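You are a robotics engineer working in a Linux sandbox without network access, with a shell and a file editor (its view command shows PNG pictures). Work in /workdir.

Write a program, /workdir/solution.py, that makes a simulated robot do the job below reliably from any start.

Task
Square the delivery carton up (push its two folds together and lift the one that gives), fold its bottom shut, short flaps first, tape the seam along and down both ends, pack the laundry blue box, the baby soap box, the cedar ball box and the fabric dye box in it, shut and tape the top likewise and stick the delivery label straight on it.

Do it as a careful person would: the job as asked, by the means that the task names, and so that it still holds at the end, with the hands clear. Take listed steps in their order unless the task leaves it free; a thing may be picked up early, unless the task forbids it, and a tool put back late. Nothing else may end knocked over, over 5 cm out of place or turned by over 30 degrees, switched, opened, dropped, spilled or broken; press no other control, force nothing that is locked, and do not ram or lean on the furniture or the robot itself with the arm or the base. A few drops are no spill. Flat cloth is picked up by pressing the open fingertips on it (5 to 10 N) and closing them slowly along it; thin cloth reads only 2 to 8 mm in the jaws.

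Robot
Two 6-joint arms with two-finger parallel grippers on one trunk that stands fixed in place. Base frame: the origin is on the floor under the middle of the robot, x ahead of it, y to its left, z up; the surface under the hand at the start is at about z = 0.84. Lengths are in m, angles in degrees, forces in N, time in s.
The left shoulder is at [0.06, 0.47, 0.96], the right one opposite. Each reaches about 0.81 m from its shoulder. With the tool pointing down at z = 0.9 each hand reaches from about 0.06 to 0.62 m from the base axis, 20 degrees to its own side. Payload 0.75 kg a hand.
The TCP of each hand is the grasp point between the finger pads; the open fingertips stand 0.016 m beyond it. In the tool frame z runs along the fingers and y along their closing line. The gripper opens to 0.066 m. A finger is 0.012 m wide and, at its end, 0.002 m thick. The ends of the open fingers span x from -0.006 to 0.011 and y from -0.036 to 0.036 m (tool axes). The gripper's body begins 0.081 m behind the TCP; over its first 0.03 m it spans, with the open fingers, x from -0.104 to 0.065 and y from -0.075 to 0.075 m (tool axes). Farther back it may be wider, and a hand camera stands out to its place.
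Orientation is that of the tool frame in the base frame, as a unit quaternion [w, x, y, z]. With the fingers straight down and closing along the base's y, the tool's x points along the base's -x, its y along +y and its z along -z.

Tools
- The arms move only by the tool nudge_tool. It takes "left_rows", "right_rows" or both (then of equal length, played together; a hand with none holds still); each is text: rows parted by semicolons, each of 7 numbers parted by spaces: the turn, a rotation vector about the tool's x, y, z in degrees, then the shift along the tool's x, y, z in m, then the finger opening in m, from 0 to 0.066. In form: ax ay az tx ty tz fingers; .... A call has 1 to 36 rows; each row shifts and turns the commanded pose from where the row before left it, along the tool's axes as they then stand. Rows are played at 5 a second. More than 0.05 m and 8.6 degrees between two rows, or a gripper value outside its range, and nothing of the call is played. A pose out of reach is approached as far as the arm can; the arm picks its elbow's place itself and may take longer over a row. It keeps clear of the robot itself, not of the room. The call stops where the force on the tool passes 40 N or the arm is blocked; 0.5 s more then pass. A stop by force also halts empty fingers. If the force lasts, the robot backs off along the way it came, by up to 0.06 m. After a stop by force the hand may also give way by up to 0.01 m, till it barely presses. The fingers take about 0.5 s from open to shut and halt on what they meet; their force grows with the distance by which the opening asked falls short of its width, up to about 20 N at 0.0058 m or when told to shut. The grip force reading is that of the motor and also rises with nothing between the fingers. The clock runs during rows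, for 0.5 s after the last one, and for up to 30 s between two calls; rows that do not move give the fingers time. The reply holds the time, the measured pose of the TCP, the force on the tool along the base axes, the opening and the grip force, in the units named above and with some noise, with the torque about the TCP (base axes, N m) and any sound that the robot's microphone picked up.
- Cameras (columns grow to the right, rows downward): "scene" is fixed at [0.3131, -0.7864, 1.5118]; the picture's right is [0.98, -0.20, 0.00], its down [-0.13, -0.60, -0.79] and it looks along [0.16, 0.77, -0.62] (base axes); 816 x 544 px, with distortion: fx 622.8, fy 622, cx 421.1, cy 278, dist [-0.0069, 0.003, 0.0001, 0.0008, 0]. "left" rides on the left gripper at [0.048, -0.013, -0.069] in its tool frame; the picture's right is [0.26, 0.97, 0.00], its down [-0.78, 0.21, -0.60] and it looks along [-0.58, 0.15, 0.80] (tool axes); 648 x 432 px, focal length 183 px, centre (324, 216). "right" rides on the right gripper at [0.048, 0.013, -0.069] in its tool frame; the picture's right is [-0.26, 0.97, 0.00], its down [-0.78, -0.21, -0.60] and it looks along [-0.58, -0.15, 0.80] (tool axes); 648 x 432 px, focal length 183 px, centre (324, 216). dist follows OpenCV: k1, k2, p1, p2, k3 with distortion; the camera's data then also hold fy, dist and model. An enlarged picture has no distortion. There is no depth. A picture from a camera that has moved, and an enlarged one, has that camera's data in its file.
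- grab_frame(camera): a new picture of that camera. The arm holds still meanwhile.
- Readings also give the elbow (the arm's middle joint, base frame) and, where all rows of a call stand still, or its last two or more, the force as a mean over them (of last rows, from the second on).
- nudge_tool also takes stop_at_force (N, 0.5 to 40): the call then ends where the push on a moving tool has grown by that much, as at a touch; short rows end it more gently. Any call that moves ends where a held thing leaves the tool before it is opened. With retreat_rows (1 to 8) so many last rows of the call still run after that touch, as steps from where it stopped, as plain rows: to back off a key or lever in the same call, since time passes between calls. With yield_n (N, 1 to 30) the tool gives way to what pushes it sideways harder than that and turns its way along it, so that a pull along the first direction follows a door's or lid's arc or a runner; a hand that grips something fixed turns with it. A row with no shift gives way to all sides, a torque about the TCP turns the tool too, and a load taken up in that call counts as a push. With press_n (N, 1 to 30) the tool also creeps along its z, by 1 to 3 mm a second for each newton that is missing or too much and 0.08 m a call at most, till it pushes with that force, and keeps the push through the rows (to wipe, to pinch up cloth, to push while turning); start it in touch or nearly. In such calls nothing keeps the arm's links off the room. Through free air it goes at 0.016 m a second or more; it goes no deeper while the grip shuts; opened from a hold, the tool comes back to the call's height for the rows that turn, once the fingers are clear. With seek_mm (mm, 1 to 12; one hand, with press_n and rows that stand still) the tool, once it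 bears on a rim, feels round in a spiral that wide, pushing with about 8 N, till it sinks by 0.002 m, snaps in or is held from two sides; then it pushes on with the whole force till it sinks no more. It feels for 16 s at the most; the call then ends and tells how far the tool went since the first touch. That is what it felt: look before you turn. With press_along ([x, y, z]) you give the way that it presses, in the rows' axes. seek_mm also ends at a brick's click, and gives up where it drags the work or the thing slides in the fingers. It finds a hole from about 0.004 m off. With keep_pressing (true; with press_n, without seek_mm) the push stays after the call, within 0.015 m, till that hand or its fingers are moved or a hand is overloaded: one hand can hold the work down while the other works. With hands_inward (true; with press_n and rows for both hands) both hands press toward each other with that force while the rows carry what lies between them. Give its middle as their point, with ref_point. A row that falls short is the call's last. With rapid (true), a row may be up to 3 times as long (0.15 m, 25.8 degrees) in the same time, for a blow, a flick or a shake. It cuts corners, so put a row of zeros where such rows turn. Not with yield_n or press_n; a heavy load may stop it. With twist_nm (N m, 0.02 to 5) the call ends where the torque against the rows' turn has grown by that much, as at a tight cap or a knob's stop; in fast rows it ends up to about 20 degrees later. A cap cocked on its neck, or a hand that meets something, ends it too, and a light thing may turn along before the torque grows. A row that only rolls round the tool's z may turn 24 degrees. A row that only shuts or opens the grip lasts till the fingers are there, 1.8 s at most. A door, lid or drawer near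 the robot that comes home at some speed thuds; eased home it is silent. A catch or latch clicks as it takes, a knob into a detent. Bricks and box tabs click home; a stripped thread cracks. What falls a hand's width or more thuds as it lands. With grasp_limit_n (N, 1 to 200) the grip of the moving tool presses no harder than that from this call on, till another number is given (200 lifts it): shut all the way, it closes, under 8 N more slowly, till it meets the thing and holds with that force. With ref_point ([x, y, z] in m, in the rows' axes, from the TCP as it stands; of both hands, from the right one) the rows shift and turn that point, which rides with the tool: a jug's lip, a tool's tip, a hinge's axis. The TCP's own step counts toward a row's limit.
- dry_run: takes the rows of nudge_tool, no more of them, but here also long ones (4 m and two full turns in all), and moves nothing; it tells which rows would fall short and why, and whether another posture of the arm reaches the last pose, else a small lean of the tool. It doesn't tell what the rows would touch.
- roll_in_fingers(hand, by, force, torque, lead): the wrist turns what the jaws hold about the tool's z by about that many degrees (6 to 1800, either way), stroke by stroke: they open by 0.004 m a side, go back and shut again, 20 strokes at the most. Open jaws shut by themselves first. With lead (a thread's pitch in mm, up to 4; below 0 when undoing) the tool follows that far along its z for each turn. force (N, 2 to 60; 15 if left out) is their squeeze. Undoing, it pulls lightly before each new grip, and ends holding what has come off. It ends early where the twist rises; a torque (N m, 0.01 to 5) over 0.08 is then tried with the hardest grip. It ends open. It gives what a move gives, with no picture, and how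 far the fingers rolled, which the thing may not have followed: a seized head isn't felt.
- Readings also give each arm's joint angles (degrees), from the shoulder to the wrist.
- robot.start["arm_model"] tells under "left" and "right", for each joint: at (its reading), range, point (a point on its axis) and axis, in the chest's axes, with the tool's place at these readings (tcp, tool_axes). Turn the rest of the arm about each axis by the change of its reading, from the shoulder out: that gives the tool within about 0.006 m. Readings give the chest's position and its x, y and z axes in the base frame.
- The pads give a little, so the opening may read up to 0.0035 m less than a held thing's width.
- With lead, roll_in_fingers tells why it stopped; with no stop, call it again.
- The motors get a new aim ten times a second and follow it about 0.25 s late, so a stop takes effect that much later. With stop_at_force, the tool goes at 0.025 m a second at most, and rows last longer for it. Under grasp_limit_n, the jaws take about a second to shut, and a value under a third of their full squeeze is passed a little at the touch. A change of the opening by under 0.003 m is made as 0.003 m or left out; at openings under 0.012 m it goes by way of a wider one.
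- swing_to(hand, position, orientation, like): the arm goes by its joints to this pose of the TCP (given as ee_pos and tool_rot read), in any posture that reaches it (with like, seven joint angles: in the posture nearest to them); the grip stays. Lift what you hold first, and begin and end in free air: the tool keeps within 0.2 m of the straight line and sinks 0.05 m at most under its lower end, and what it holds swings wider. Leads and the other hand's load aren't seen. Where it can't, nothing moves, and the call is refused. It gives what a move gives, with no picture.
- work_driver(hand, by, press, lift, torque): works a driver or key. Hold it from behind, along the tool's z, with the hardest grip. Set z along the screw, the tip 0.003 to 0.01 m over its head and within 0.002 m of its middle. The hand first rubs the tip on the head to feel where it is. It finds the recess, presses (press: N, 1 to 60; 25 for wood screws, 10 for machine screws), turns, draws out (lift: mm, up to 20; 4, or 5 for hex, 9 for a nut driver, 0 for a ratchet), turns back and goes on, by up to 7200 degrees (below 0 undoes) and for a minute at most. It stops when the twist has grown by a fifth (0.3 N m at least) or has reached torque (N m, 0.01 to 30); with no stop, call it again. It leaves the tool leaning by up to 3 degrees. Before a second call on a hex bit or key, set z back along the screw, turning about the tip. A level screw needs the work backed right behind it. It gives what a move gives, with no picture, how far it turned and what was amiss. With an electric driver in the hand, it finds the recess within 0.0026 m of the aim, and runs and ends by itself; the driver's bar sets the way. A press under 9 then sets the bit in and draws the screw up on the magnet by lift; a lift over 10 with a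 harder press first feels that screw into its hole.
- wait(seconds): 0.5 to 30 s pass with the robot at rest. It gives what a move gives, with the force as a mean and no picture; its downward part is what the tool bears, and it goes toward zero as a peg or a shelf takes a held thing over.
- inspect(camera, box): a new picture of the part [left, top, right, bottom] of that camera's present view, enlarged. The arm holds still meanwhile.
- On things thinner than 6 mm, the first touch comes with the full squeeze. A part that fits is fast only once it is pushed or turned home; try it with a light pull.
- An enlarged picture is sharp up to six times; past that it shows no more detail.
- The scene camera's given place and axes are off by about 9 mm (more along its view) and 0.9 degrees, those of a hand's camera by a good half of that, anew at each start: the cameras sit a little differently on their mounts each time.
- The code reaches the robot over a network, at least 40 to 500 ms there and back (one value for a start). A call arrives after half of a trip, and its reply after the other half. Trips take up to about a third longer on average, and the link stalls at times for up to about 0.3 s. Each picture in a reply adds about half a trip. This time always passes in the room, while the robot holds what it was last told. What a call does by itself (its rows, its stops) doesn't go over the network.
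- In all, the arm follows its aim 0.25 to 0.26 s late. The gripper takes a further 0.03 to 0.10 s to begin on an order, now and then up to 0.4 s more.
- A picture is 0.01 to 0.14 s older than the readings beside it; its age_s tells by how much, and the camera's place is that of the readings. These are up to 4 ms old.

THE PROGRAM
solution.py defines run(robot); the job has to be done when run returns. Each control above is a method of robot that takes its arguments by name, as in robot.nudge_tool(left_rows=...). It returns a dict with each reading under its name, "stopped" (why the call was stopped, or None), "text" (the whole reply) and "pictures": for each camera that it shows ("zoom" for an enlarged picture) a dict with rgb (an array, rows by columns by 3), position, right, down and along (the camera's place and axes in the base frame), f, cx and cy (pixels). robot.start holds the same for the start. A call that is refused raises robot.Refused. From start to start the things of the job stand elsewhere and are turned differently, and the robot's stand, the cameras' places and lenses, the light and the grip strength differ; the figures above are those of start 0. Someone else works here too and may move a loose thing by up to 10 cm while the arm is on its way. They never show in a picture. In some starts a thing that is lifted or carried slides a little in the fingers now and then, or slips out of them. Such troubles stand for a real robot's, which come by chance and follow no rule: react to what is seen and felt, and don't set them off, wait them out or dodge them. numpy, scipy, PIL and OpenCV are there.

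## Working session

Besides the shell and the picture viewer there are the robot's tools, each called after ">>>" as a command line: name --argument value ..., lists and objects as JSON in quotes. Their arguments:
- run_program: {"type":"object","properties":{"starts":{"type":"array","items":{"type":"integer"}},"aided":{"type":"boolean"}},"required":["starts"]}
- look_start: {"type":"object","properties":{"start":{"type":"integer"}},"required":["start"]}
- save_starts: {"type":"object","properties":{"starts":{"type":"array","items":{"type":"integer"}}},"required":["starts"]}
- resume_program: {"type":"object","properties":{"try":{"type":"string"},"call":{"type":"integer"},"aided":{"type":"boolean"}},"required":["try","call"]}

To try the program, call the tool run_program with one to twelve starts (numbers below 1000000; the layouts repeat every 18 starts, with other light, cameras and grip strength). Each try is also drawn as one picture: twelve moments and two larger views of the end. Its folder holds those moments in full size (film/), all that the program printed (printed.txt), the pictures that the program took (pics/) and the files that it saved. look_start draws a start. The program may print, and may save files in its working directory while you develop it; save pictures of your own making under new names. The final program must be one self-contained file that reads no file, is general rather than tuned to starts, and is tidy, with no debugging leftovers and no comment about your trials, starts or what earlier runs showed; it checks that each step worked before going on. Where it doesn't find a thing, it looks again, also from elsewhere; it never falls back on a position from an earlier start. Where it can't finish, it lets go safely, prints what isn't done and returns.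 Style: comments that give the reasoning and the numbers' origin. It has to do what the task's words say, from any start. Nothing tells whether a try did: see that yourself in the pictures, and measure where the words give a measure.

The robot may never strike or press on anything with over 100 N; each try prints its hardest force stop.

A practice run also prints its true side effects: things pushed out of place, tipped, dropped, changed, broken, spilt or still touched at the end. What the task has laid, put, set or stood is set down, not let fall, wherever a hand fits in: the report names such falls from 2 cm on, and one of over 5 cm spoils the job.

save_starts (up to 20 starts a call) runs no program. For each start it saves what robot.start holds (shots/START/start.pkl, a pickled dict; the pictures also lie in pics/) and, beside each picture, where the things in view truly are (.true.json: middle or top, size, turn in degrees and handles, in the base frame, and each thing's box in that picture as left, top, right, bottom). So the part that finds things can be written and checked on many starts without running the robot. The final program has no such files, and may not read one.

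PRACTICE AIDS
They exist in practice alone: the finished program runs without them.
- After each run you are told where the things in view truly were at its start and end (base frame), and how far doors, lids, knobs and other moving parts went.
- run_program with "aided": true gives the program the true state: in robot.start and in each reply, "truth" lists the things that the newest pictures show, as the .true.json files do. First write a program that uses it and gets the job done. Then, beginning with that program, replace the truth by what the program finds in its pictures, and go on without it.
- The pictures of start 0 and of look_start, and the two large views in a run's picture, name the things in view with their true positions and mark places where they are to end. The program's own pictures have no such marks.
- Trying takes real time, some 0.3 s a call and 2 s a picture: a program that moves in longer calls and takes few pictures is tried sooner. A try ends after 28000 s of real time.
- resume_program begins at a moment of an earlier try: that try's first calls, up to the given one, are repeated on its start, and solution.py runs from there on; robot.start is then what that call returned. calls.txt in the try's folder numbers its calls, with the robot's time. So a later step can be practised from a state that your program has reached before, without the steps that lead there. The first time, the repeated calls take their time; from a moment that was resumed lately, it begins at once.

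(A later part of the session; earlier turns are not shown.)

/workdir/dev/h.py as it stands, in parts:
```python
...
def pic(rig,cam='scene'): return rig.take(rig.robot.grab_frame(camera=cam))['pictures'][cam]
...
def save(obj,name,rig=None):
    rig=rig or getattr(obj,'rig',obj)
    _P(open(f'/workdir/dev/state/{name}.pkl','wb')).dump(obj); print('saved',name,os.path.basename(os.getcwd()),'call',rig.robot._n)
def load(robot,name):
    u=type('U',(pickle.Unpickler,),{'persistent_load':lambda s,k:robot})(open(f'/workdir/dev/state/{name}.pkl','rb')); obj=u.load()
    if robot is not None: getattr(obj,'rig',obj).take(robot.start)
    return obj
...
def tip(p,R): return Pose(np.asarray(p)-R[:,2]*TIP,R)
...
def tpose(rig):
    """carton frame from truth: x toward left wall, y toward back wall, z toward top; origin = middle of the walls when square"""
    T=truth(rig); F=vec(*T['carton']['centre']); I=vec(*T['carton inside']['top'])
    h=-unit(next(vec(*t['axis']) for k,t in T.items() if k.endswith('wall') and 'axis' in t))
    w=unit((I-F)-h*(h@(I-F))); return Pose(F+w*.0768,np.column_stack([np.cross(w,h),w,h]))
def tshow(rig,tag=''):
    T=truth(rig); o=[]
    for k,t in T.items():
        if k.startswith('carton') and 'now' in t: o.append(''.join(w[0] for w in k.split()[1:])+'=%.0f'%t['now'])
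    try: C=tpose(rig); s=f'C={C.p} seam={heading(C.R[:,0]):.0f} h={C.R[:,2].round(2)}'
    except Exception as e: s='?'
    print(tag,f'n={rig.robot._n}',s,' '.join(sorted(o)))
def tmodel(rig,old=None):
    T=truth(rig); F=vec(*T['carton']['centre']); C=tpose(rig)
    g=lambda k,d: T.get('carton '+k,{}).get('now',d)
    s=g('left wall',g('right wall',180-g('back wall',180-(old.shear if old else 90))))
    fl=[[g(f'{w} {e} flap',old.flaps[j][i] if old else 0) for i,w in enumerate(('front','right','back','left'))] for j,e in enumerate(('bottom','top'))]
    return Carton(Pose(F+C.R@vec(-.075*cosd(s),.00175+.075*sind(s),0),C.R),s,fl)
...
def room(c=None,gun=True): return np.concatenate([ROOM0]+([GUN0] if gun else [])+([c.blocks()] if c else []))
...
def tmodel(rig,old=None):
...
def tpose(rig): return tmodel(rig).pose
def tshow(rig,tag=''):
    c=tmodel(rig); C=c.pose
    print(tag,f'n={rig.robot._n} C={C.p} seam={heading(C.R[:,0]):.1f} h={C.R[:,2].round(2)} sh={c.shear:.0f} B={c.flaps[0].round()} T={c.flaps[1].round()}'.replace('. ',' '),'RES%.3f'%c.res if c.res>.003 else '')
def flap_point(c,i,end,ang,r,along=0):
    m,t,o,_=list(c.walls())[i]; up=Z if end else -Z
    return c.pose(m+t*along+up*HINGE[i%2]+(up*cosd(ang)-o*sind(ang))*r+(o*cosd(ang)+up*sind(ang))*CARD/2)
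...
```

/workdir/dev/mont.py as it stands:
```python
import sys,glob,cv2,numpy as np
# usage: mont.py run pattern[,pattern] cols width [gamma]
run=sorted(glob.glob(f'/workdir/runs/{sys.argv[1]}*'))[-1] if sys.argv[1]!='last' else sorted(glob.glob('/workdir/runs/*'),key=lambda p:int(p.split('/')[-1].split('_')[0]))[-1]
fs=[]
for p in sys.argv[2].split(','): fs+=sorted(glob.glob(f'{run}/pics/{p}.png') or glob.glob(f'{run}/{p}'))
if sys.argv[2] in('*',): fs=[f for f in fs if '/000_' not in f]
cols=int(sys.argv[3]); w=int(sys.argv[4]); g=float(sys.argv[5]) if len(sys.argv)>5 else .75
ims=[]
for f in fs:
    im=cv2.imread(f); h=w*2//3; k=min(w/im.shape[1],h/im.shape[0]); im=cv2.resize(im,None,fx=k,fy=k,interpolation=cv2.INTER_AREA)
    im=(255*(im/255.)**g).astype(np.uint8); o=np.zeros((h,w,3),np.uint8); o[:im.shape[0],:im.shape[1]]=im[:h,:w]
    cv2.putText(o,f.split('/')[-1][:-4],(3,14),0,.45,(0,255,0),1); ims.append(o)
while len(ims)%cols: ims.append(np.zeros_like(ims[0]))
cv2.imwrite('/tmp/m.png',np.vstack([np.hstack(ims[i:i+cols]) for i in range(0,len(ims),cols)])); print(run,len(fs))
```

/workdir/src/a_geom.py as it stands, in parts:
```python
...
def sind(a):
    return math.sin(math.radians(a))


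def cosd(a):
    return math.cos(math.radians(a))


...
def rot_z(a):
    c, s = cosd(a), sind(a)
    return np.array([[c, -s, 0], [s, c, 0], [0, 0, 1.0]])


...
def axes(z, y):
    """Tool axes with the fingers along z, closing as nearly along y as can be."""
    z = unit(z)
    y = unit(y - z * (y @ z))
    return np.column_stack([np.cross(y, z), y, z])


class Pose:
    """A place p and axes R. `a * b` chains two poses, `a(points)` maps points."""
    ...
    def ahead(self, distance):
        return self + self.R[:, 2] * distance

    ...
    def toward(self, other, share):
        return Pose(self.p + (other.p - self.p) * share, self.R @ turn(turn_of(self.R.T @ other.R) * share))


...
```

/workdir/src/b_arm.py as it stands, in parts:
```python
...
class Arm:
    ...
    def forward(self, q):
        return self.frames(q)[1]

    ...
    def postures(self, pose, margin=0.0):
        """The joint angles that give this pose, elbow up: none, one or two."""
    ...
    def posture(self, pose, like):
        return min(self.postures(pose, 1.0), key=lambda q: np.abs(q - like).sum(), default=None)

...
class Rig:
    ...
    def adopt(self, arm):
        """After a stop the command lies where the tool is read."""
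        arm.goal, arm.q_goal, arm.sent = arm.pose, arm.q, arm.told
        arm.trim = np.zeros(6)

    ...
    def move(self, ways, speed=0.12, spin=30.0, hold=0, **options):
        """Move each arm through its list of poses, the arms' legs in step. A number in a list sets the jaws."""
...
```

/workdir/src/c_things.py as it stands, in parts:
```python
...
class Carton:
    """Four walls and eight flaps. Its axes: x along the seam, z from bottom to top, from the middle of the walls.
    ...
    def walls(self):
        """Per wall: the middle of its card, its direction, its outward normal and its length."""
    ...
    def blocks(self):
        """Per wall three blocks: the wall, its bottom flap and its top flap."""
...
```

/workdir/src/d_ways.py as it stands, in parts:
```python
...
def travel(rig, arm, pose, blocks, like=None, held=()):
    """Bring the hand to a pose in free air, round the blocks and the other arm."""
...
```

>>> resume_program --try "030_start0" --call 49 --aided true

```text
start 0: the program ran to its end; ended at 268 s after 53 calls; force stops 0; side effects: pc carton back is still touched; pc carton back bottom is still touched; picture: runs/037_start0/film.png
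truly, at the start (base frame, m): laundry blue box middle [0.439, 0.193, 0.869], turned -89.0 degrees; delivery carton inside top [0.4, -0.115, 0.918], turned -90.0 degrees; baby soap box middle [0.442, 0.083, 0.868], turned -89.0 degrees; cedar ball box middle [0.354, 0.191, 0.87], turned -89.0 degrees; fabric dye box middle [0.357, 0.081, 0.867], turned -89.0 degrees; delivery label middle [0.566, 0.141, 0.926], turned -89.0 degrees; delivery carton left bottom flap middle [0.36, -0.08, 0.848], turned to 0.0 degrees (shut 90.0, open 0.0); goods board middle [0.486, 0.139, 0.845], turned -89.0 degrees; delivery carton front bottom flap middle [0.356, -0.115, 0.842], turned to 0.0 degrees (shut 90.0, open 0.0); delivery carton left wall middle [0.445, -0.08, 0.848], turned to 2.0 degrees (shut 90.0, open 0.0); delivery carton back bottom flap middle [0.356, -0.265, 0.851], turned to 0.0 degrees (shut 90.0, open 0.0); label feeder middle [0.592, 0.142, 0.888], turned -89.0 degrees; delivery carton right bottom flap middle [0.36, -0.3, 0.844], turned to -0.0 degrees (shut 90.0, open 0.0); delivery carton back wall middle [0.445, -0.265, 0.851], turned to 178.0 degrees (shut 90.0, open 0.0); delivery carton left top flap middle [0.53, -0.08, 0.848], turned to 0.0 degrees (shut 90.0, open 0.0); delivery carton front top flap middle [0.534, -0.115, 0.842], turned to 0.0 degrees (shut 90.0, open 0.0)
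truly, at the end (base frame, m): delivery carton middle [0.451, -0.205, 0.842], turned -92.0 degrees; laundry blue box middle [0.439, 0.193, 0.869], turned -89.0 degrees; delivery carton inside top [0.406, -0.203, 0.918], turned -92.0 degrees; baby soap box middle [0.442, 0.084, 0.868], turned -88.0 degrees; cedar ball box middle [0.354, 0.191, 0.87], turned -89.0 degrees; fabric dye box middle [0.357, 0.081, 0.867], turned -89.0 degrees; delivery label middle [0.566, 0.141, 0.926], turned -89.0 degrees; delivery carton back bottom flap middle [0.362, -0.203, 0.995], turned to 1.0 degrees (shut 90.0, open 0.0); delivery carton back wall middle [0.45, -0.206, 0.996], turned to 90.6 degrees (shut 90.0, open 0.0); delivery carton left bottom flap middle [0.369, -0.091, 0.919], turned to -0.0 degrees (shut 90.0, open 0.0); delivery carton right bottom flap middle [0.362, -0.315, 0.918], turned to -0.0 degrees (shut 90.0, open 0.0); delivery carton left wall middle [0.454, -0.094, 0.919], turned to 89.4 degrees (shut 90.0, open 0.0); delivery carton back top flap middle [0.539, -0.209, 0.996], turned to -1.0 degrees (shut 90.0, open 0.0); delivery carton right wall middle [0.447, -0.317, 0.919], turned to 89.4 degrees (shut 90.0, open 0.0); delivery carton front bottom flap middle [0.362, -0.202, 0.842], turned to 1.3 degrees (shut 90.0, open 0.0); delivery carton left top flap middle [0.539, -0.097, 0.919], turned to 1.0 degrees (shut 90.0, open 0.0)
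truly, parts that move: delivery carton left bottom flap turns from 90 (shut) to 0 (open) degrees: 0 at the start, 0 to 0 on the way, -0 at the end; delivery carton front bottom flap turns from 90 (shut) to 0 (open) degrees: 0 at the start, 0 to 1.5 on the way, 1.3 at the end; delivery carton left wall turns from 90 (shut) to 0 (open) degrees: 2 at the start, 2 to 132.7 on the way, 89.4 at the end; delivery carton back bottom flap turns from 90 (shut) to 0 (open) degrees: 0 at the start, 0 to 1.1 on the way, 1 at the end; delivery carton right bottom flap turns from 90 (shut) to 0 (open) degrees: -0 at the start, -0 to -0 on the way, -0 at the end; delivery carton back wall turns from 90 (shut) to 0 (open) degrees: 178 at the start, 47.3 to 178 on the way, 90.6 at the end; delivery carton left top flap turns from 90 (shut) to 0 (open) degrees: 0 at the start, 0 to 1.2 on the way, 1 at the end; delivery carton front top flap turns from 90 (shut) to 0 (open) degrees: 0 at the start, 0 to 0 on the way, 0 at the end
first ['88.8', '88.8', '88.8']
bent 132.3 for 0 ['88.9', '88.9', '88.9']
bent 131.9 for 20 ['89.0', '89.0', '89.0']
bent 131.3 for 0 ['89.1', '89.1', '89.0']
bent 69.8 for 0 ['89.0', '89.0', '89.0']
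bent 48.6 for 0 ['87.4', '87.4', '87.4']
bent 106.6 for 0 ['86.9', '86.9', '86.9']
bent 118.2 for 0 ['88.8', '88.8', '88.8']
bent 130.9 for 0 ['89.1', '89.0', '89.0']
```

```bash
cd /workdir; cat > solution.py <<'E'
import sys; sys.path.insert(0,'/workdir/dev')
from h import *
def run(robot):
    g=load(robot,'bent'); L,R=g.arms
    c=tmodel(g); hold=R.pose.inv()*c.pose; C0=c.pose
    R.load=(.1,hold.p)
    C1=C0+vec(-.02,.03,.06)
    g.move({R:C1*hold.inv()})
    C2=Pose((.42,-.13,1.0),rot_z(-30)@np.diag([1.,-1,-1]))
    q1=R.posture(C2*hold.inv(),R.q)
    way=[R.forward(q) for q in np.linspace(R.q_goal,q1,14)]
    way=[p+Z*max(0,.87-Carton(p*hold,90).blocks()[...,2].min()) for p in way]
    g.move({R:way},speed=.15); pic(g); tshow(g,'turned')
    C=tpose(g); hold=R.pose.inv()*C
    C2=Pose((.42,-.13,.9665),rot_z(-30)@np.diag([1.,-1,-1]))
    g.move({R:[(C2+.02*Z)*hold.inv(),(C2-.001*Z)*hold.inv()]},speed=.06)
    R.load=None
    g.move({R:.03},hold=2)
    g.move({R:R.goal.ahead(-.10)}); pic(g); tshow(g); save(g,'stood')
    c=tmodel(g); RR={L:aim(-45,52,75),R:aim(60,62,120)}; I={L:1,R:3}
    def at(a,ang): return tip(flap_point(c,I[a],0,ang,np.interp(ang,[0,30,90,120],[.06,.055,.04,.033])),RR[a])
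    for a in (R,L):
        travel(g,a,at(a,-25)+.05*Z,room(c))
    g.move({a:(at(a,-25),0.) for a in g.arms}); a0=-25
    def go(a0,a1,**k): g.move({a:[at(a,x) for x in np.linspace(a0,a1,2+abs(a1-a0)//6)] for a in g.arms},speed=.08,**k)
    for a1,back,t in ((20,-10,0),(45,-10,0),(70,-5,0),(90,0,0),(115,15,0),(140,30,0)):
        go(a0,a1); tshow(g,f'at {a1}'); print(L.force,R.force)
        if a1 in(45,90,140): pic(g)
        if tmodel(g).shear<70: return
        go(a1,back,hold=3); tshow(g,'  back'); a0=back
    pic(g)
E
python3 dev/dry.py
```

```text
DRY FAIL Trouble('the left hand has no free way to [ 0.344 -0.335  0.982]') [('solution.py', 23), ('d_ways.py', 75)]
[array([-54., -26., 119.,  14.,  44., -20.]), array([ 53.,  10.,  97.,   4.,  45., 111.])]
```

>>> resume_program --try "030_start0" --call 49 --aided true

```text
start 0: the program ran to its end; ended at 103 s after 15 calls; force stops 0; side effects: pc carton left bottom is still touched; pc carton right bottom is still touched; pc carton front bottom is still touched; picture: runs/038_start0/film.png
truly, at the start (base frame, m): laundry blue box middle [0.439, 0.193, 0.869], turned -89.0 degrees; delivery carton inside top [0.4, -0.115, 0.918], turned -90.0 degrees; baby soap box middle [0.442, 0.083, 0.868], turned -89.0 degrees; cedar ball box middle [0.354, 0.191, 0.87], turned -89.0 degrees; fabric dye box middle [0.357, 0.081, 0.867], turned -89.0 degrees; delivery label middle [0.566, 0.141, 0.926], turned -89.0 degrees; delivery carton left bottom flap middle [0.36, -0.08, 0.848], turned to 0.0 degrees (shut 90.0, open 0.0); goods board middle [0.486, 0.139, 0.845], turned -89.0 degrees; delivery carton front bottom flap middle [0.356, -0.115, 0.842], turned to 0.0 degrees (shut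 90.0, open 0.0); delivery carton left wall middle [0.445, -0.08, 0.848], turned to 2.0 degrees (shut 90.0, open 0.0); delivery carton back bottom flap middle [0.356, -0.265, 0.851], turned to 0.0 degrees (shut 90.0, open 0.0); label feeder middle [0.592, 0.142, 0.888], turned -89.0 degrees; delivery carton right bottom flap middle [0.36, -0.3, 0.844], turned to -0.0 degrees (shut 90.0, open 0.0); delivery carton back wall middle [0.445, -0.265, 0.851], turned to 178.0 degrees (shut 90.0, open 0.0); delivery carton left top flap middle [0.53, -0.08, 0.848], turned to 0.0 degrees (shut 90.0, open 0.0); delivery carton front top flap middle [0.534, -0.115, 0.842], turned to 0.0 degrees (shut 90.0, open 0.0)
truly, at the end (base frame, m): delivery carton middle [0.463, -0.093, 0.966], turned 180.0 degrees; laundry blue box middle [0.439, 0.193, 0.869], turned -89.0 degrees; delivery carton inside top [0.463, -0.17, 1.011], turned 180.0 degrees; baby soap box middle [0.442, 0.084, 0.868], turned -88.0 degrees; cedar ball box middle [0.354, 0.191, 0.87], turned -89.0 degrees; fabric dye box middle [0.357, 0.081, 0.867], turned -89.0 degrees; delivery label middle [0.566, 0.141, 0.926], turned -89.0 degrees; delivery carton left bottom flap middle [0.513, -0.14, 1.051], turned to 8.7 degrees (shut 90.0, open 0.0); delivery carton right bottom flap middle [0.297, -0.144, 1.051], turned to 5.3 degrees (shut 90.0, open 0.0); delivery carton front bottom flap middle [0.463, -0.089, 1.055], turned to -5.1 degrees (shut 90.0, open 0.0); delivery carton back bottom flap middle [0.348, -0.194, 1.055], turned to -2.4 degrees (shut 90.0, open 0.0); delivery carton left wall middle [0.517, -0.145, 0.966], turned to 39.9 degrees (shut 90.0, open 0.0); delivery carton right wall middle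 [0.295, -0.141, 0.966], turned to 39.9 degrees (shut 90.0, open 0.0); delivery carton back wall middle [0.348, -0.193, 0.966], turned to 140.1 degrees (shut 90.0, open 0.0); delivery carton left top flap middle [0.517, -0.144, 0.882], turned to 1.2 degrees (shut 90.0, open 0.0); delivery carton right top flap middle [0.295, -0.141, 0.882], turned to 0.0 degrees (shut 90.0, open 0.0)
truly, parts that move: delivery carton left bottom flap turns from 90 (shut) to 0 (open) degrees: 0 at the start, 0 to 19.2 on the way, 8.7 at the end; delivery carton front bottom flap turns from 90 (shut) to 0 (open) degrees: 0 at the start, -6.3 to 0.4 on the way, -5.1 at the end; delivery carton left wall turns from 90 (shut) to 0 (open) degrees: 2 at the start, 2 to 91.5 on the way, 39.9 at the end; delivery carton back bottom flap turns from 90 (shut) to 0 (open) degrees: 0 at the start, -3.9 to 1.1 on the way, -2.4 at the end; delivery carton right bottom flap turns from 90 (shut) to 0 (open) degrees: -0 at the start, -0 to 15.3 on the way, 5.3 at the end; delivery carton back wall turns from 90 (shut) to 0 (open) degrees: 178 at the start, 88.5 to 178 on the way, 140.1 at the end; delivery carton left top flap turns from 90 (shut) to 0 (open) degrees: 0 at the start, 0 to 1.2 on the way, 1.2 at the end; delivery carton front top flap turns from 90 (shut) to 0 (open) degrees: 0 at the start, 0 to 0.4 on the way, 0.4 at the end
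turned n=4 C=[ 0.419 -0.129  0.997] seam=-30.1 h=[-0.03 -0   -1  ] sh=88 B=[ 0 -0  1 -0.] T=[ 0  0 -1  1.] 
 n=8 C=[ 0.422 -0.13   0.966] seam=-29.7 h=[-0  0 -1.] sh=88 B=[ 0 -0  1 -0.] T=[ 0 -0 -1  1.] 
saved stood 038_start0 call 8
at 20 n=13 C=[ 0.419 -0.133  0.966] seam=-29.6 h=[-0 -0 -1.] sh=82 B=[-0 15  0 19.] T=[ 0 -0 -1  1.] 
[-11.1  19.6  -0.3] [22.5  5.9  8. ]
  back n=14 C=[ 0.42  -0.133  0.966] seam=-28.0 h=[ 0  0 -1.] sh=80 B=[-0  2  0  6.] T=[ 0 -0 -1  1.] 
at 45 n=15 C=[ 0.404 -0.145  0.967] seam=-1.9 h=[-0  0 -1.] sh=43 B=[-6  8 -4 11.] T=[ 0  0 -1  1.] 
[-6.8 13.8 -1.3] [15.7  5.5  6. ]
```

```bash
cd /workdir; python3 dev/mont.py last '*' 3 500 0.8
```

```text
/workdir/runs/038_start0 4
```

View /tmp/m.png

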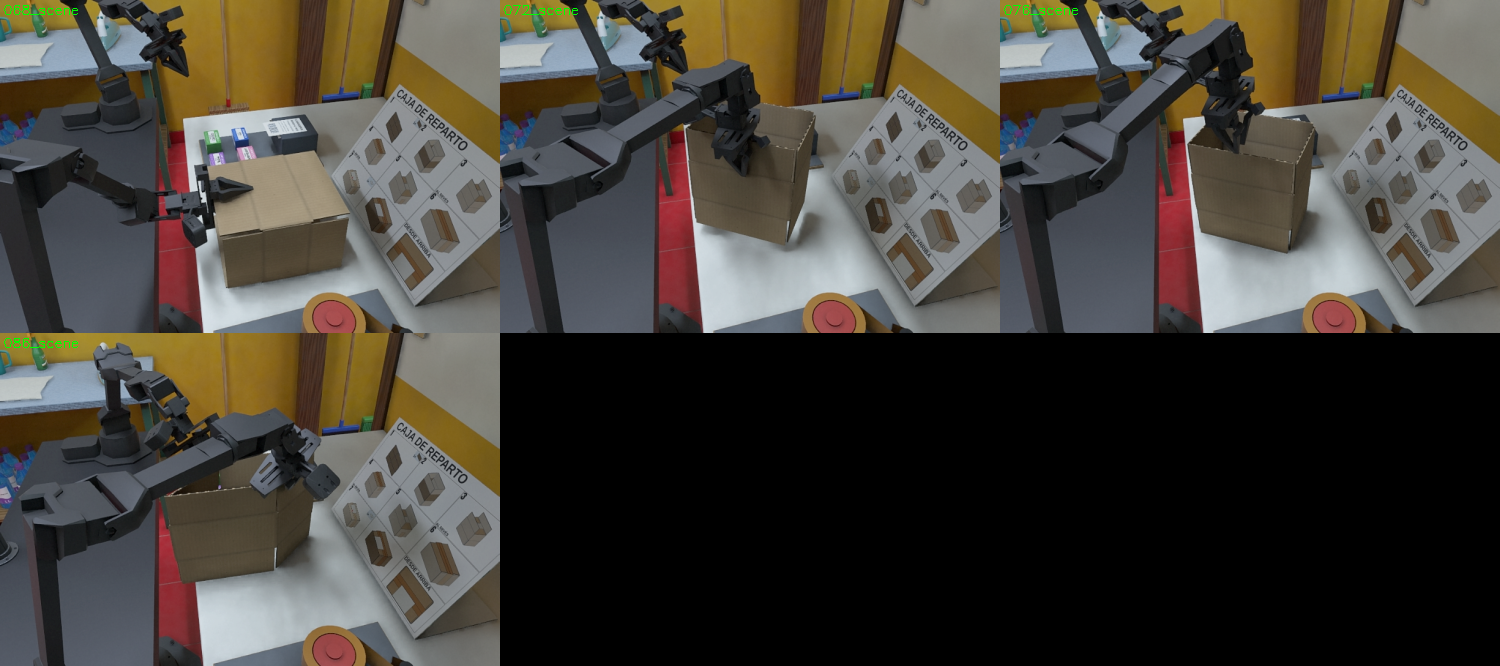

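```bash
cd /workdir; cat > solution.py <<'E'
import sys; sys.path.insert(0,'/workdir/dev')
from h import *
def run(robot):
    g=load(robot,'bent'); L,R=g.arms
    c=tmodel(g); hold=R.pose.inv()*c.pose; C0=c.pose
    R.load=(.1,hold.p)
    C1=C0+vec(-.02,.03,.06)
    g.move({R:C1*hold.inv()})
    D=rot_z(-90)@np.diag([1.,-1,-1])
    C2=Pose((.41,-.13,1.0),D)
    q1=R.posture(C2*hold.inv(),R.q)
    way=[R.forward(q) for q in np.linspace(R.q_goal,q1,14)]
    way=[p+Z*max(0,.87-Carton(p*hold,90).blocks()[...,2].min()) for p in way]
    g.move({R:way},speed=.15); pic(g); tshow(g,'turned')
    if robot.start: hold=R.pose.inv()*tpose(g)
    C2=Pose((.41,-.13,.9665),D)
    g.move({R:[(C2+.02*Z)*hold.inv(),(C2-.001*Z)*hold.inv()]},speed=.06)
    R.load=None
    g.move({R:.03},hold=2)
    g.move({R:R.goal.ahead(-.10)}); pic(g); tshow(g); save(g,'stood')
    c=tmodel(g) if robot.start else Carton(C2,90); I={L:1,R:3}
    def at(a,ang):
        RR=aim(-90*a.side,np.interp(ang,[0,90,140],[20,55,72]))
        return tip(flap_point(c,I[a],0,ang,np.interp(ang,[0,30,90,120],[.06,.06,.045,.035])),RR)
    for a in (R,L):
        travel(g,a,at(a,-20)+.03*Z,room(c))
    g.move({a:(at(a,-20),.066) for a in g.arms}); a0=-20
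    def go(a0,a1,**k): g.move({a:[at(a,x) for x in np.linspace(a0,a1,2+abs(a1-a0)//6)] for a in g.arms},speed=.08,**k)
    for a1,back in ((-5,None),(10,None),(20,None),(30,None),(45,-10),(70,-5),(90,0),(115,15),(140,30)):
        go(a0,a1); tshow(g,f'at {a1}'); print('    ',L.force,R.force,[((a.pose.p-a.goal.p)*1000).round() for a in g.arms]); a0=a1
        if a1 in(45,90,140): pic(g)
        if abs(tmodel(g).shear-90)>20: return
        if back is not None: go(a1,back,hold=3); tshow(g,'  back'); a0=back
    pic(g)
E
python3 dev/dry.py
```

```text
DRY FAIL Trouble('the left hand cannot reach [ 0.41  -0.039  1.005]') [('solution.py', 30), ('solution.py', 28), ('b_arm.py', 226), ('b_arm.py', 191)]
[array([-41.,  23.,  77., -64.,  49.,  79.]), array([   8.,    2.,  106.,   67.,   76., -103.])]
```

>>> resume_program --try "030_start0" --call 49 --aided true

```text
start 0: the program crashed; ended at 137 s after 28 calls; force stops 0; side effects: none; picture: runs/039_start0/film.png
truly, at the start (base frame, m): laundry blue box middle [0.439, 0.193, 0.869], turned -89.0 degrees; delivery carton inside top [0.4, -0.115, 0.918], turned -90.0 degrees; baby soap box middle [0.442, 0.083, 0.868], turned -89.0 degrees; cedar ball box middle [0.354, 0.191, 0.87], turned -89.0 degrees; fabric dye box middle [0.357, 0.081, 0.867], turned -89.0 degrees; delivery label middle [0.566, 0.141, 0.926], turned -89.0 degrees; delivery carton left bottom flap middle [0.36, -0.08, 0.848], turned to 0.0 degrees (shut 90.0, open 0.0); goods board middle [0.486, 0.139, 0.845], turned -89.0 degrees; delivery carton front bottom flap middle [0.356, -0.115, 0.842], turned to 0.0 degrees (shut 90.0, open 0.0); delivery carton left wall middle [0.445, -0.08, 0.848], turned to 2.0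 degrees (shut 90.0, open 0.0); delivery carton back bottom flap middle [0.356, -0.265, 0.851], turned to 0.0 degrees (shut 90.0, open 0.0); label feeder middle [0.592, 0.142, 0.888], turned -89.0 degrees; delivery carton right bottom flap middle [0.36, -0.3, 0.844], turned to -0.0 degrees (shut 90.0, open 0.0); delivery carton back wall middle [0.445, -0.265, 0.851], turned to 178.0 degrees (shut 90.0, open 0.0); delivery carton left top flap middle [0.53, -0.08, 0.848], turned to 0.0 degrees (shut 90.0, open 0.0); delivery carton front top flap middle [0.534, -0.115, 0.842], turned to 0.0 degrees (shut 90.0, open 0.0)
truly, at the end (base frame, m): delivery carton middle [0.49, -0.133, 0.966], turned 92.0 degrees; laundry blue box middle [0.439, 0.193, 0.869], turned -89.0 degrees; delivery carton inside top [0.413, -0.136, 1.011], turned 92.0 degrees; baby soap box middle [0.442, 0.084, 0.868], turned -88.0 degrees; cedar ball box middle [0.354, 0.191, 0.87], turned -89.0 degrees; fabric dye box middle [0.357, 0.081, 0.867], turned -89.0 degrees; delivery label middle [0.566, 0.141, 0.926], turned -89.0 degrees; delivery carton left bottom flap middle [0.418, -0.213, 1.035], turned to 55.4 degrees (shut 90.0, open 0.0); delivery carton right bottom flap middle [0.409, -0.053, 1.033], turned to 58.4 degrees (shut 90.0, open 0.0); delivery carton right wall middle [0.409, -0.021, 0.966], turned to 87.5 degrees (shut 90.0, open 0.0); delivery carton left wall middle [0.418, -0.244, 0.966], turned to 87.5 degrees (shut 90.0, open 0.0); delivery carton front bottom flap middle [0.49, -0.133, 1.055], turned to 0.4 degrees (shut 90.0, open 0.0); delivery carton back bottom flap middle [0.337, -0.133, 1.055], turned to 0.8 degrees (shut 90.0, open 0.0); delivery carton back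 wall middle [0.336, -0.133, 0.966], turned to 92.5 degrees (shut 90.0, open 0.0); delivery carton left top flap middle [0.418, -0.244, 0.882], turned to 1.2 degrees (shut 90.0, open 0.0); delivery carton front top flap middle [0.49, -0.133, 0.878], turned to 0.5 degrees (shut 90.0, open 0.0)
truly, parts that move: delivery carton left bottom flap turns from 90 (shut) to 0 (open) degrees: 0 at the start, 0 to 106 on the way, 55.4 at the end; delivery carton front bottom flap turns from 90 (shut) to 0 (open) degrees: 0 at the start, 0 to 0.4 on the way, 0.4 at the end; delivery carton left wall turns from 90 (shut) to 0 (open) degrees: 2 at the start, 2 to 91.7 on the way, 87.5 at the end; delivery carton back bottom flap turns from 90 (shut) to 0 (open) degrees: 0 at the start, 0 to 1.1 on the way, 0.8 at the end; delivery carton right bottom flap turns from 90 (shut) to 0 (open) degrees: -0 at the start, -0 to 114.1 on the way, 58.4 at the end; delivery carton back wall turns from 90 (shut) to 0 (open) degrees: 178 at the start, 88.3 to 178 on the way, 92.5 at the end; delivery carton left top flap turns from 90 (shut) to 0 (open) degrees: 0 at the start, 0 to 1.2 on the way, 1.2 at the end; delivery carton front top flap turns from 90 (shut) to 0 (open) degrees: 0 at the start, -0.6 to 0.5 on the way, 0.5 at the end
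at 30 n=19 C=[ 0.414 -0.131  0.966] seam=-88.9 h=[ 0  0 -1.] sh=89 B=[ 0 26  1 27.] T=[ 0 -0 -1  1.] 
     [-11.   15.1  -3. ] [-8.5 -6.9 -3.5] [array([5., 4., 3.]), array([ 1., -3.,  2.])]
at 45 n=20 C=[ 0.413 -0.131  0.966] seam=-88.7 h=[ 0  0 -1.] sh=89 B=[ 0 38  1 44.] T=[ 0 -0 -1  1.] 
     [-10.9  15.    0.4] [-10.7  -5.7   0.4] [array([5., 4., 9.]), array([ 0., -0.,  5.])]
  back n=22 C=[ 0.413 -0.132  0.966] seam=-88.2 h=[-0 -0 -1.] sh=88 B=[ 0 16  1 20.] T=[ 0 -0 -1  1.] 
at 70 n=23 C=[ 0.412 -0.132  0.966] seam=-88.2 h=[ 0 -0 -1.] sh=88 B=[ 0 62  1 70.] T=[-1 -0 -1  1.] 
     [-12.1  15.3  -2. ] [-10.1  -3.8   1.2] [array([ 0., -0., 13.]), array([-2.,  3.,  6.])]
  back n=24 C=[ 0.413 -0.133  0.966] seam=-87.9 h=[-0 -0 -1.] sh=88 B=[ 0 30  1 34.] T=[-1 -0 -0  1.] 
at 90 n=25 C=[ 0.412 -0.133  0.966] seam=-87.7 h=[ 0 -0 -1.] sh=88 B=[ 0 84  1 92.] T=[-0 -0 -0  1.] 
     [-11.8  15.2  -2.1] [-11.8  -2.9  -0.5] [array([-2., -2., 13.]), array([-0.,  5.,  6.])]
  back n=27 C=[ 0.413 -0.133  0.966] seam=-87.7 h=[-0 -0 -1.] sh=88 B=[ 0 42  1 46.] T=[-0 -0 -0  1.] 
at 115 n=28 C=[ 0.412 -0.133  0.966] seam=-87.8 h=[-0  0 -1.] sh=88 B=[  0 114   1 106.] T=[-0 -0  0  1.] 
     [-13.7  15.   -1.8] [-7.9 -2.9  7.6] [array([-4., -3., 12.]), array([-0.,  5., 12.])]
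  back n=29 C=[ 0.413 -0.133  0.966] seam=-87.6 h=[ 0 -0 -1.] sh=88 B=[ 0 58  1 55.] T=[ 0 -0  0  1.] 
Traceback (most recent call last):
  File "solution.py", line 30, in run
    go(a0,a1); tshow(g,f'at {a1}'); print('    ',L.force,R.force,[((a.pose.p-a.goal.p)*1000).round() for a in g.arms]); a0=a1
    ~~^^^^^^^
  File "solution.py", line 28, in go
    def go(a0,a1,**k): g.move({a:[at(a,x) for x in np.linspace(a0,a1,2+abs(a1-a0)//6)] for a in g.arms},speed=.08,**k)
                       ~~~~~~^^^^^^^^^^^^^^^^^^^^^^^^^^^^^^^^^^^^^^^^^^^^^^^^^^^^^^^^^^^^^^^^^^^^^^^^^^^^^^^^^^^^^^^^^
  File "/workdir/src/b_arm.py", line 226, in move
    steps = [{arm: self.rows(arm, [paths[arm][min(k, len(paths[arm]) - 1)]]) for arm in ways}
                   ~~~~~~~~~^^^^^^^^^^^^^^^^^^^^^^^^^^^^^^^^^^^^^^^^^^^^^^^^
  File "/workdir/src/b_arm.py", line 191, in rows
    raise Trouble(f'the {arm.name} hand cannot reach {pose.p.round(3)}')
a_geom.Trouble: the left hand cannot reach [ 0.412 -0.043  1.008]
```

```bash
cd /workdir; head -12 runs/039*/printed.txt; python3 dev/mont.py last '*' 3 500 0.8
```

```text
turned n=5 C=[ 0.411 -0.129  0.996] seam=-89.5 h=[-0.02 -0.01 -1  ] sh=89 B=[ 0 -0  1 -0.] T=[ 0  0 -1  1.] 
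 n=9 C=[ 0.413 -0.132  0.966] seam=-90.2 h=[-0 -0 -1.] sh=89 B=[ 0 -0  1 -0.] T=[ 0  0 -1  1.] 
saved stood 039_start0 call 9
at -5 n=16 C=[ 0.413 -0.132  0.966] seam=-90.2 h=[-0  0 -1.] sh=89 B=[ 0 -0  1 -0.] T=[ 0 -0 -1  1.] 
     [-10.4  10.7  -2. ] [-6.9 -2.3 -4.2] [array([-2., -1.,  1.]), array([-1.,  0.,  0.])]
at 10 n=17 C=[ 0.414 -0.131  0.966] seam=-88.9 h=[ 0  0 -1.] sh=89 B=[0 8 1 8.] T=[ 0 -0 -1  1.] 
     [-10.9  13.4  -2.9] [-0.8 -5.5 -6.7] [array([3., 2., 1.]), array([ 2., -3., -1.])]
at 20 n=18 C=[ 0.414 -0.131  0.966] seam=-88.9 h=[ 0  0 -1.] sh=89 B=[ 0 16  1 16.] T=[ 0 -0 -1  1.] 
     [-10.4  14.4  -2.4] [-1.  -5.6 -5.5] [array([4., 4., 2.]), array([ 1., -4., -1.])]
at 30 n=19 C=[ 0.414 -0.131  0.966] seam=-88.9 h=[ 0  0 -1.] sh=89 B=[ 0 26  1 27.] T=[ 0 -0 -1  1.] 
     [-11.   15.1  -3. ] [-8.5 -6.9 -3.5] [array([5., 4., 3.]), array([ 1., -3.,  2.])]
at 45 n=20 C=[ 0.413 -0.131  0.966] seam=-88.7 h=[ 0  0 -1.] sh=89 B=[ 0 38  1 44.] T=[ 0 -0 -1  1.] 
/workdir/runs/039_start0 5
```

View /tmp/m.png

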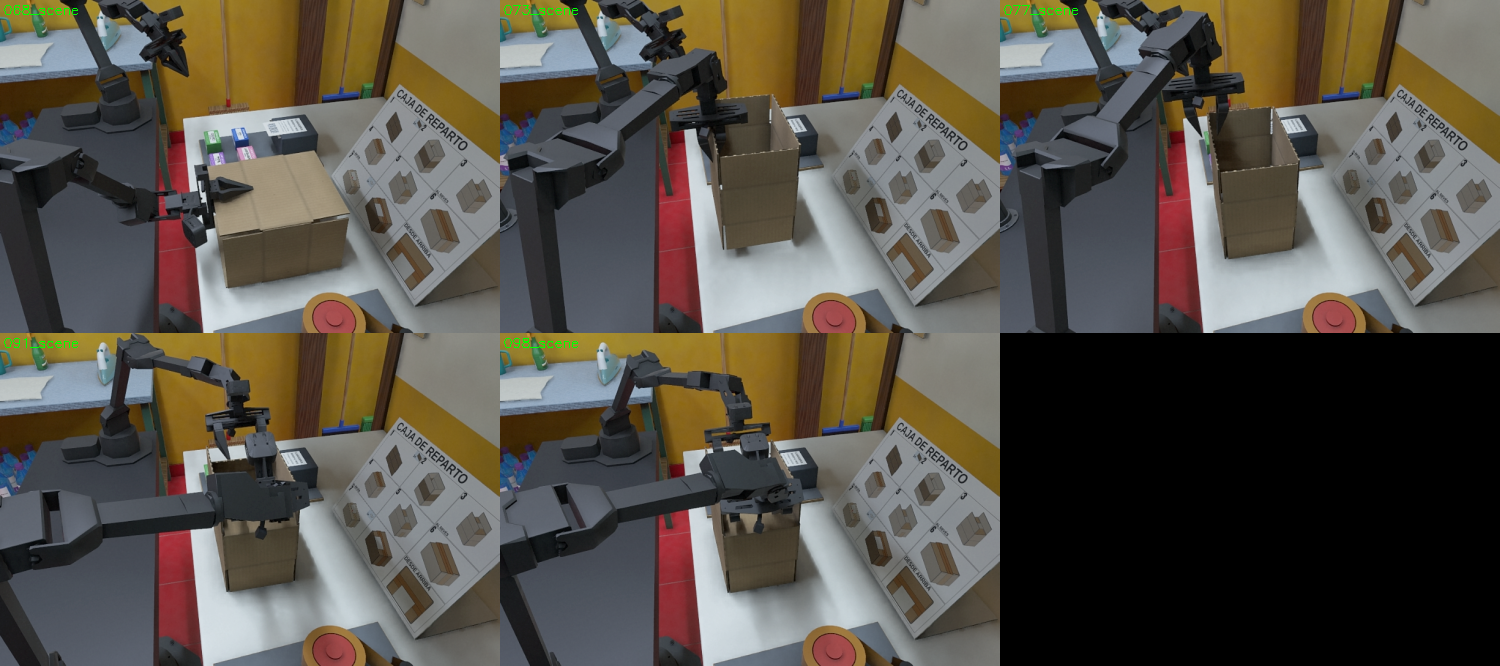

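```bash
cd /workdir; tail -1 runs/039*/calls.txt; cat > solution.py <<'E'
import sys; sys.path.insert(0,'/workdir/dev')
from h import *
def run(robot):
    g=load(robot,'stood'); L,R=g.arms
    for a in g.arms: g.adopt(a)
    c=tmodel(g)
    if robot.start: g.move({a:a.goal.ahead(-.04)+.05*Z for a in g.arms})
    else: c.pose=Pose((.413,-.133,.9665),rot_z(-88)@np.diag([1.,-1,-1])); c.flaps[0,[1,3]]=56
    travel(g,L,Pose((.3,.15,1.1),aim(-40,45)),room(c))
    for i,dip in ((3,90),(1,78)):
        H=flap_point(c,i,0,0,0); out=c.pose.R@list(c.walls())[i][2]; t=np.cross(Z,out)
        if t[0]<0: t=-t
        z=-Z*sind(dip)+t*cosd(dip)
        best=None
        for sg in (1,-1):
            P=tip(H-out*.004-.022*Z,axes(z,out*sg))
            if R.postures(P.ahead(-.06),3) and R.postures(P,3) and (best is None or P.R[0,0]>best.R[0,0]): best=P
        P=best
        travel(g,R,P.ahead(-.06),room(c)); g.move({R:.066})
        g.move({R:P},speed=.05); tshow(g,'down')
        for op in (.045,.03,.015,0): g.move({R:op},hold=1); tshow(g,f'op {R.opening}')
        pic(g)
        g.move({R:[.066,P.ahead(-.06)]},speed=.06); tshow(g,'back'); c=tmodel(g) if robot.start else c
    pic(g); save(g,'shorts')
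E
python3 dev/dry.py
```

```text
77 136.8 s nudge_tool
DRY FAIL AttributeError("'NoneType' object has no attribute 'ahead'") [('solution.py', 19)]
[array([-60., -18., 112.,  20.,  44., -29.]), array([  33.,   13.,   72.,   -0.,   95., -148.])]
```

```bash
cd /workdir; sed -i 's/((3,90),(1,78))/((3,90),(1,62))/; s/P.ahead(-.06)/P.ahead(-.05)/g' solution.py; python3 dev/dry.py
```

```text
dry ok
```

>>> resume_program --try "039_start0" --call 77 --aided true

```text
start 0: the program ran to its end; ended at 181 s after 23 calls; force stops 0; side effects: pc carton back bottom is still touched; picture: runs/040_start0/film.png
truly, at the start (base frame, m): laundry blue box middle [0.439, 0.193, 0.869], turned -89.0 degrees; delivery carton inside top [0.4, -0.115, 0.918], turned -90.0 degrees; baby soap box middle [0.442, 0.083, 0.868], turned -89.0 degrees; cedar ball box middle [0.354, 0.191, 0.87], turned -89.0 degrees; fabric dye box middle [0.357, 0.081, 0.867], turned -89.0 degrees; delivery label middle [0.566, 0.141, 0.926], turned -89.0 degrees; delivery carton left bottom flap middle [0.36, -0.08, 0.848], turned to 0.0 degrees (shut 90.0, open 0.0); goods board middle [0.486, 0.139, 0.845], turned -89.0 degrees; delivery carton front bottom flap middle [0.356, -0.115, 0.842], turned to 0.0 degrees (shut 90.0, open 0.0); delivery carton left wall middle [0.445, -0.08, 0.848], turned to 2.0 degrees (shut 90.0, open 0.0); delivery carton back bottom flap middle [0.356, -0.265, 0.851], turned to 0.0 degrees (shut 90.0, open 0.0); label feeder middle [0.592, 0.142, 0.888], turned -89.0 degrees; delivery carton right bottom flap middle [0.36, -0.3, 0.844], turned to -0.0 degrees (shut 90.0, open 0.0); delivery carton back wall middle [0.445, -0.265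, 0.851], turned to 178.0 degrees (shut 90.0, open 0.0); delivery carton left top flap middle [0.53, -0.08, 0.848], turned to 0.0 degrees (shut 90.0, open 0.0); delivery carton front top flap middle [0.534, -0.115, 0.842], turned to 0.0 degrees (shut 90.0, open 0.0)
truly, at the end (base frame, m): delivery carton middle [0.486, -0.127, 0.966], turned 95.0 degrees; laundry blue box middle [0.439, 0.193, 0.869], turned -89.0 degrees; delivery carton inside top [0.41, -0.134, 1.011], turned 95.0 degrees; baby soap box middle [0.442, 0.084, 0.868], turned -88.0 degrees; cedar ball box middle [0.354, 0.191, 0.87], turned -89.0 degrees; fabric dye box middle [0.357, 0.081, 0.867], turned -89.0 degrees; delivery label middle [0.566, 0.141, 0.926], turned -89.0 degrees; delivery carton right bottom flap middle [0.401, -0.054, 1.028], turned to 67.9 degrees (shut 90.0, open 0.0); delivery carton right wall middle [0.4, -0.019, 0.966], turned to 87.4 degrees (shut 90.0, open 0.0); delivery carton back bottom flap middle [0.332, -0.134, 1.055], turned to -0.7 degrees (shut 90.0, open 0.0); delivery carton back wall middle [0.333, -0.134, 0.966], turned to 92.6 degrees (shut 90.0, open 0.0); delivery carton front bottom flap middle [0.486, -0.127, 1.055], turned to 0.4 degrees (shut 90.0, open 0.0); delivery carton right top flap middle [0.4, -0.019, 0.882], turned to -0.0 degrees (shut 90.0, open 0.0); delivery carton left bottom flap middle [0.417, -0.205, 1.005], turned to 102.4 degrees (shut 90.0, open 0.0); delivery carton back top flap middle [0.333, -0.134, 0.878], turned to 0.5 degrees (shut 90.0, open 0.0); delivery carton front top flap middle [0.486, -0.127, 0.878], turned to -0.3 degrees (shut 90.0, open 0.0)
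truly, parts that move: delivery carton left bottom flap turns from 90 (shut) to 0 (open) degrees: 0 at the start, 0 to 172 on the way, 102.4 at the end; delivery carton front bottom flap turns from 90 (shut) to 0 (open) degrees: 0 at the start, 0 to 0.4 on the way, 0.4 at the end; delivery carton left wall turns from 90 (shut) to 0 (open) degrees: 2 at the start, 2 to 91.7 on the way, 87.9 at the end; delivery carton back bottom flap turns from 90 (shut) to 0 (open) degrees: 0 at the start, -2.5 to 1.1 on the way, -0.7 at the end; delivery carton right bottom flap turns from 90 (shut) to 0 (open) degrees: -0 at the start, -0 to 115.5 on the way, 67.9 at the end; delivery carton back wall turns from 90 (shut) to 0 (open) degrees: 178 at the start, 87.5 to 178 on the way, 92.6 at the end; delivery carton left top flap turns from 90 (shut) to 0 (open) degrees: 0 at the start, 0 to 1.2 on the way, 1.1 at the end; delivery carton front top flap turns from 90 (shut) to 0 (open) degrees: 0 at the start, -0.3 to 2.8 on the way, -0.3 at the end
down n=7 C=[ 0.413 -0.13   0.966] seam=-87.5 h=[-0 -0 -1.] sh=87 B=[  0  58   1 121.] T=[ 0 -0 -0  1.] 
op 0.0451 n=8 C=[ 0.415 -0.138  0.967] seam=-89.5 h=[-0    0.01 -1  ] sh=87 B=[  0  58   1 125.] T=[ 0 -0  0  1.] 
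op 0.0308 n=9 C=[ 0.414 -0.14   0.967] seam=-88.8 h=[-0  0 -1.] sh=87 B=[  0  58   1 130.] T=[ 0 -0  0  1.] 
op 0.0163 n=10 C=[ 0.412 -0.135  0.966] seam=-88.0 h=[-0  0 -1.] sh=88 B=[  0  58   1 150.] T=[ 0 -0  0  1.] 
op 0.0061 n=11 C=[ 0.411 -0.13   0.966] seam=-87.5 h=[-0  0 -1.] sh=88 B=[  0  58   1 172.] T=[ 0 -0  0  1.] 
back n=13 C=[ 0.411 -0.133  0.966] seam=-87.9 h=[-0  0 -1.] sh=88 B=[  0  58   1 103.] T=[ 0 -0  0  1.] 
down n=17 C=[ 0.42  -0.13   0.966] seam=-89.7 h=[ 0 -0 -1.] sh=90 B=[  0  98  -2 103.] T=[ 3 -0 -4  1.] 
op 0.0451 n=18 C=[ 0.42  -0.127  0.966] seam=-89.4 h=[ 0 -0 -1.] sh=92 B=[  0  99  -2 102.] T=[ 2 -0 -4  1.] 
op 0.0306 n=19 C=[ 0.422 -0.126  0.966] seam=-88.8 h=[ 0 -0 -1.] sh=92 B=[  0 100  -2 102.] T=[ 2 -0 -4  1.] 
op 0.0181 n=20 C=[ 0.423 -0.127  0.966] seam=-88.2 h=[-0 -0 -1.] sh=91 B=[  0 104  -2 102.] T=[ 2 -0 -4  1.] 
op 0.009 n=21 C=[ 0.423 -0.132  0.966] seam=-88.2 h=[-0 -0 -1.] sh=88 B=[  0 116  -1 102.] T=[ 2 -0 -4  1.] 
back n=23 C=[ 0.409 -0.13   0.966] seam=-85.0 h=[ 0  0 -1.] sh=87 B=[  0  68  -1 102.] T=[-0 -0  0  1.] 
saved shorts 040_start0 call 24
```

```bash
cd /workdir; python3 dev/mont.py last '*' 3 500 0.8
```

```text
/workdir/runs/040_start0 3
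```

View /tmp/m.png

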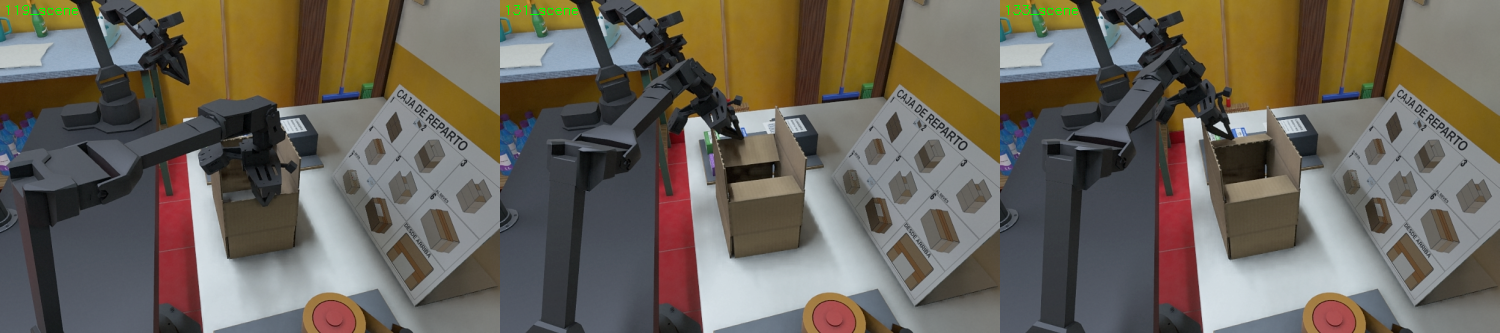

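```bash
cd /workdir; tail -1 runs/040*/calls.txt; cat > solution.py <<'E'
import sys; sys.path.insert(0,'/workdir/dev')
from h import *
def run(robot):
    g=load(robot,'shorts'); L,R=g.arms
    c=tmodel(g); real=bool(robot.start)
    g.move({R:R.goal.ahead(-.05)+.02*Z})
    H=flap_point(c,2,0,0,0); out=c.pose.R@list(c.walls())[2][2]; H=H-out*CARD/2
    P=tip(H-.009*Z,axes(-Z,-out))
    print(R.postures(P))
    travel(g,R,P+.10*Z,room(c)); g.move({R:[.03,P]}); g.move({R:0.},hold=1); hold=R.pose.inv()*(tpose(g)); C0=c.pose
    C1=Pose((.42,-.09,.9665),np.diag([1.,-1,-1]))
    g.move({R:[(C0+.008*Z)*hold.inv()]+[(C0.toward(C1,k)+.008*Z)*hold.inv() for k in np.linspace(0,1,8)]+[C1*hold.inv()]})
    g.move({R:[.03,R.goal+.09*Z]}); pic(g); tshow(g,'turned')
    c=tmodel(g) if real else Carton(C1,90,c.flaps)
    H=flap_point(c,1,0,0,0); out=c.pose.R@list(c.walls())[1][2]
    P=tip(H-out*.004-.022*Z,axes(-Z,out))
    travel(g,R,P+.09*Z,room(c)); g.move({R:.066})
    g.move({R:P},speed=.06); tshow(g,'down')
    g.move({R:.012},hold=1); tshow(g,f'op {R.opening}')
    g.move({R:[.066,P+.11*Z]},speed=.08); pic(g); tshow(g,'back'); c=tmodel(g) if real else c
    save(g,'shorts2')
    I={L:0,R:2}
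    def at(a,ang):
        RR=aim(-90*a.side,np.interp(ang,[0,90],[20,45]))
        return tip(flap_point(c,I[a],0,ang,np.interp(ang,[0,30,90],[.06,.06,.045])),RR)-Z*np.interp(ang,[30,90],[0,.016 if a is L else .008])
    for a in (R,L): travel(g,a,at(a,-20)+.03*Z,room(c))
    g.move({a:(at(a,-20),.066) for a in g.arms}); a0=-20
    for a1 in (10,30,60,90):
        g.move({a:[at(a,x) for x in np.linspace(a0,a1,2+abs(a1-a0)//6)] for a in g.arms},speed=.08); a0=a1
        tshow(g,f'at {a1}'); print('    ',L.force,R.force,[((a.pose.p-a.goal.p)*1000).round() for a in g.arms])
    pic(g); save(g,'longs')
E
python3 dev/dry.py
```

```text
100 180.6 s grab_frame
dry ok
```

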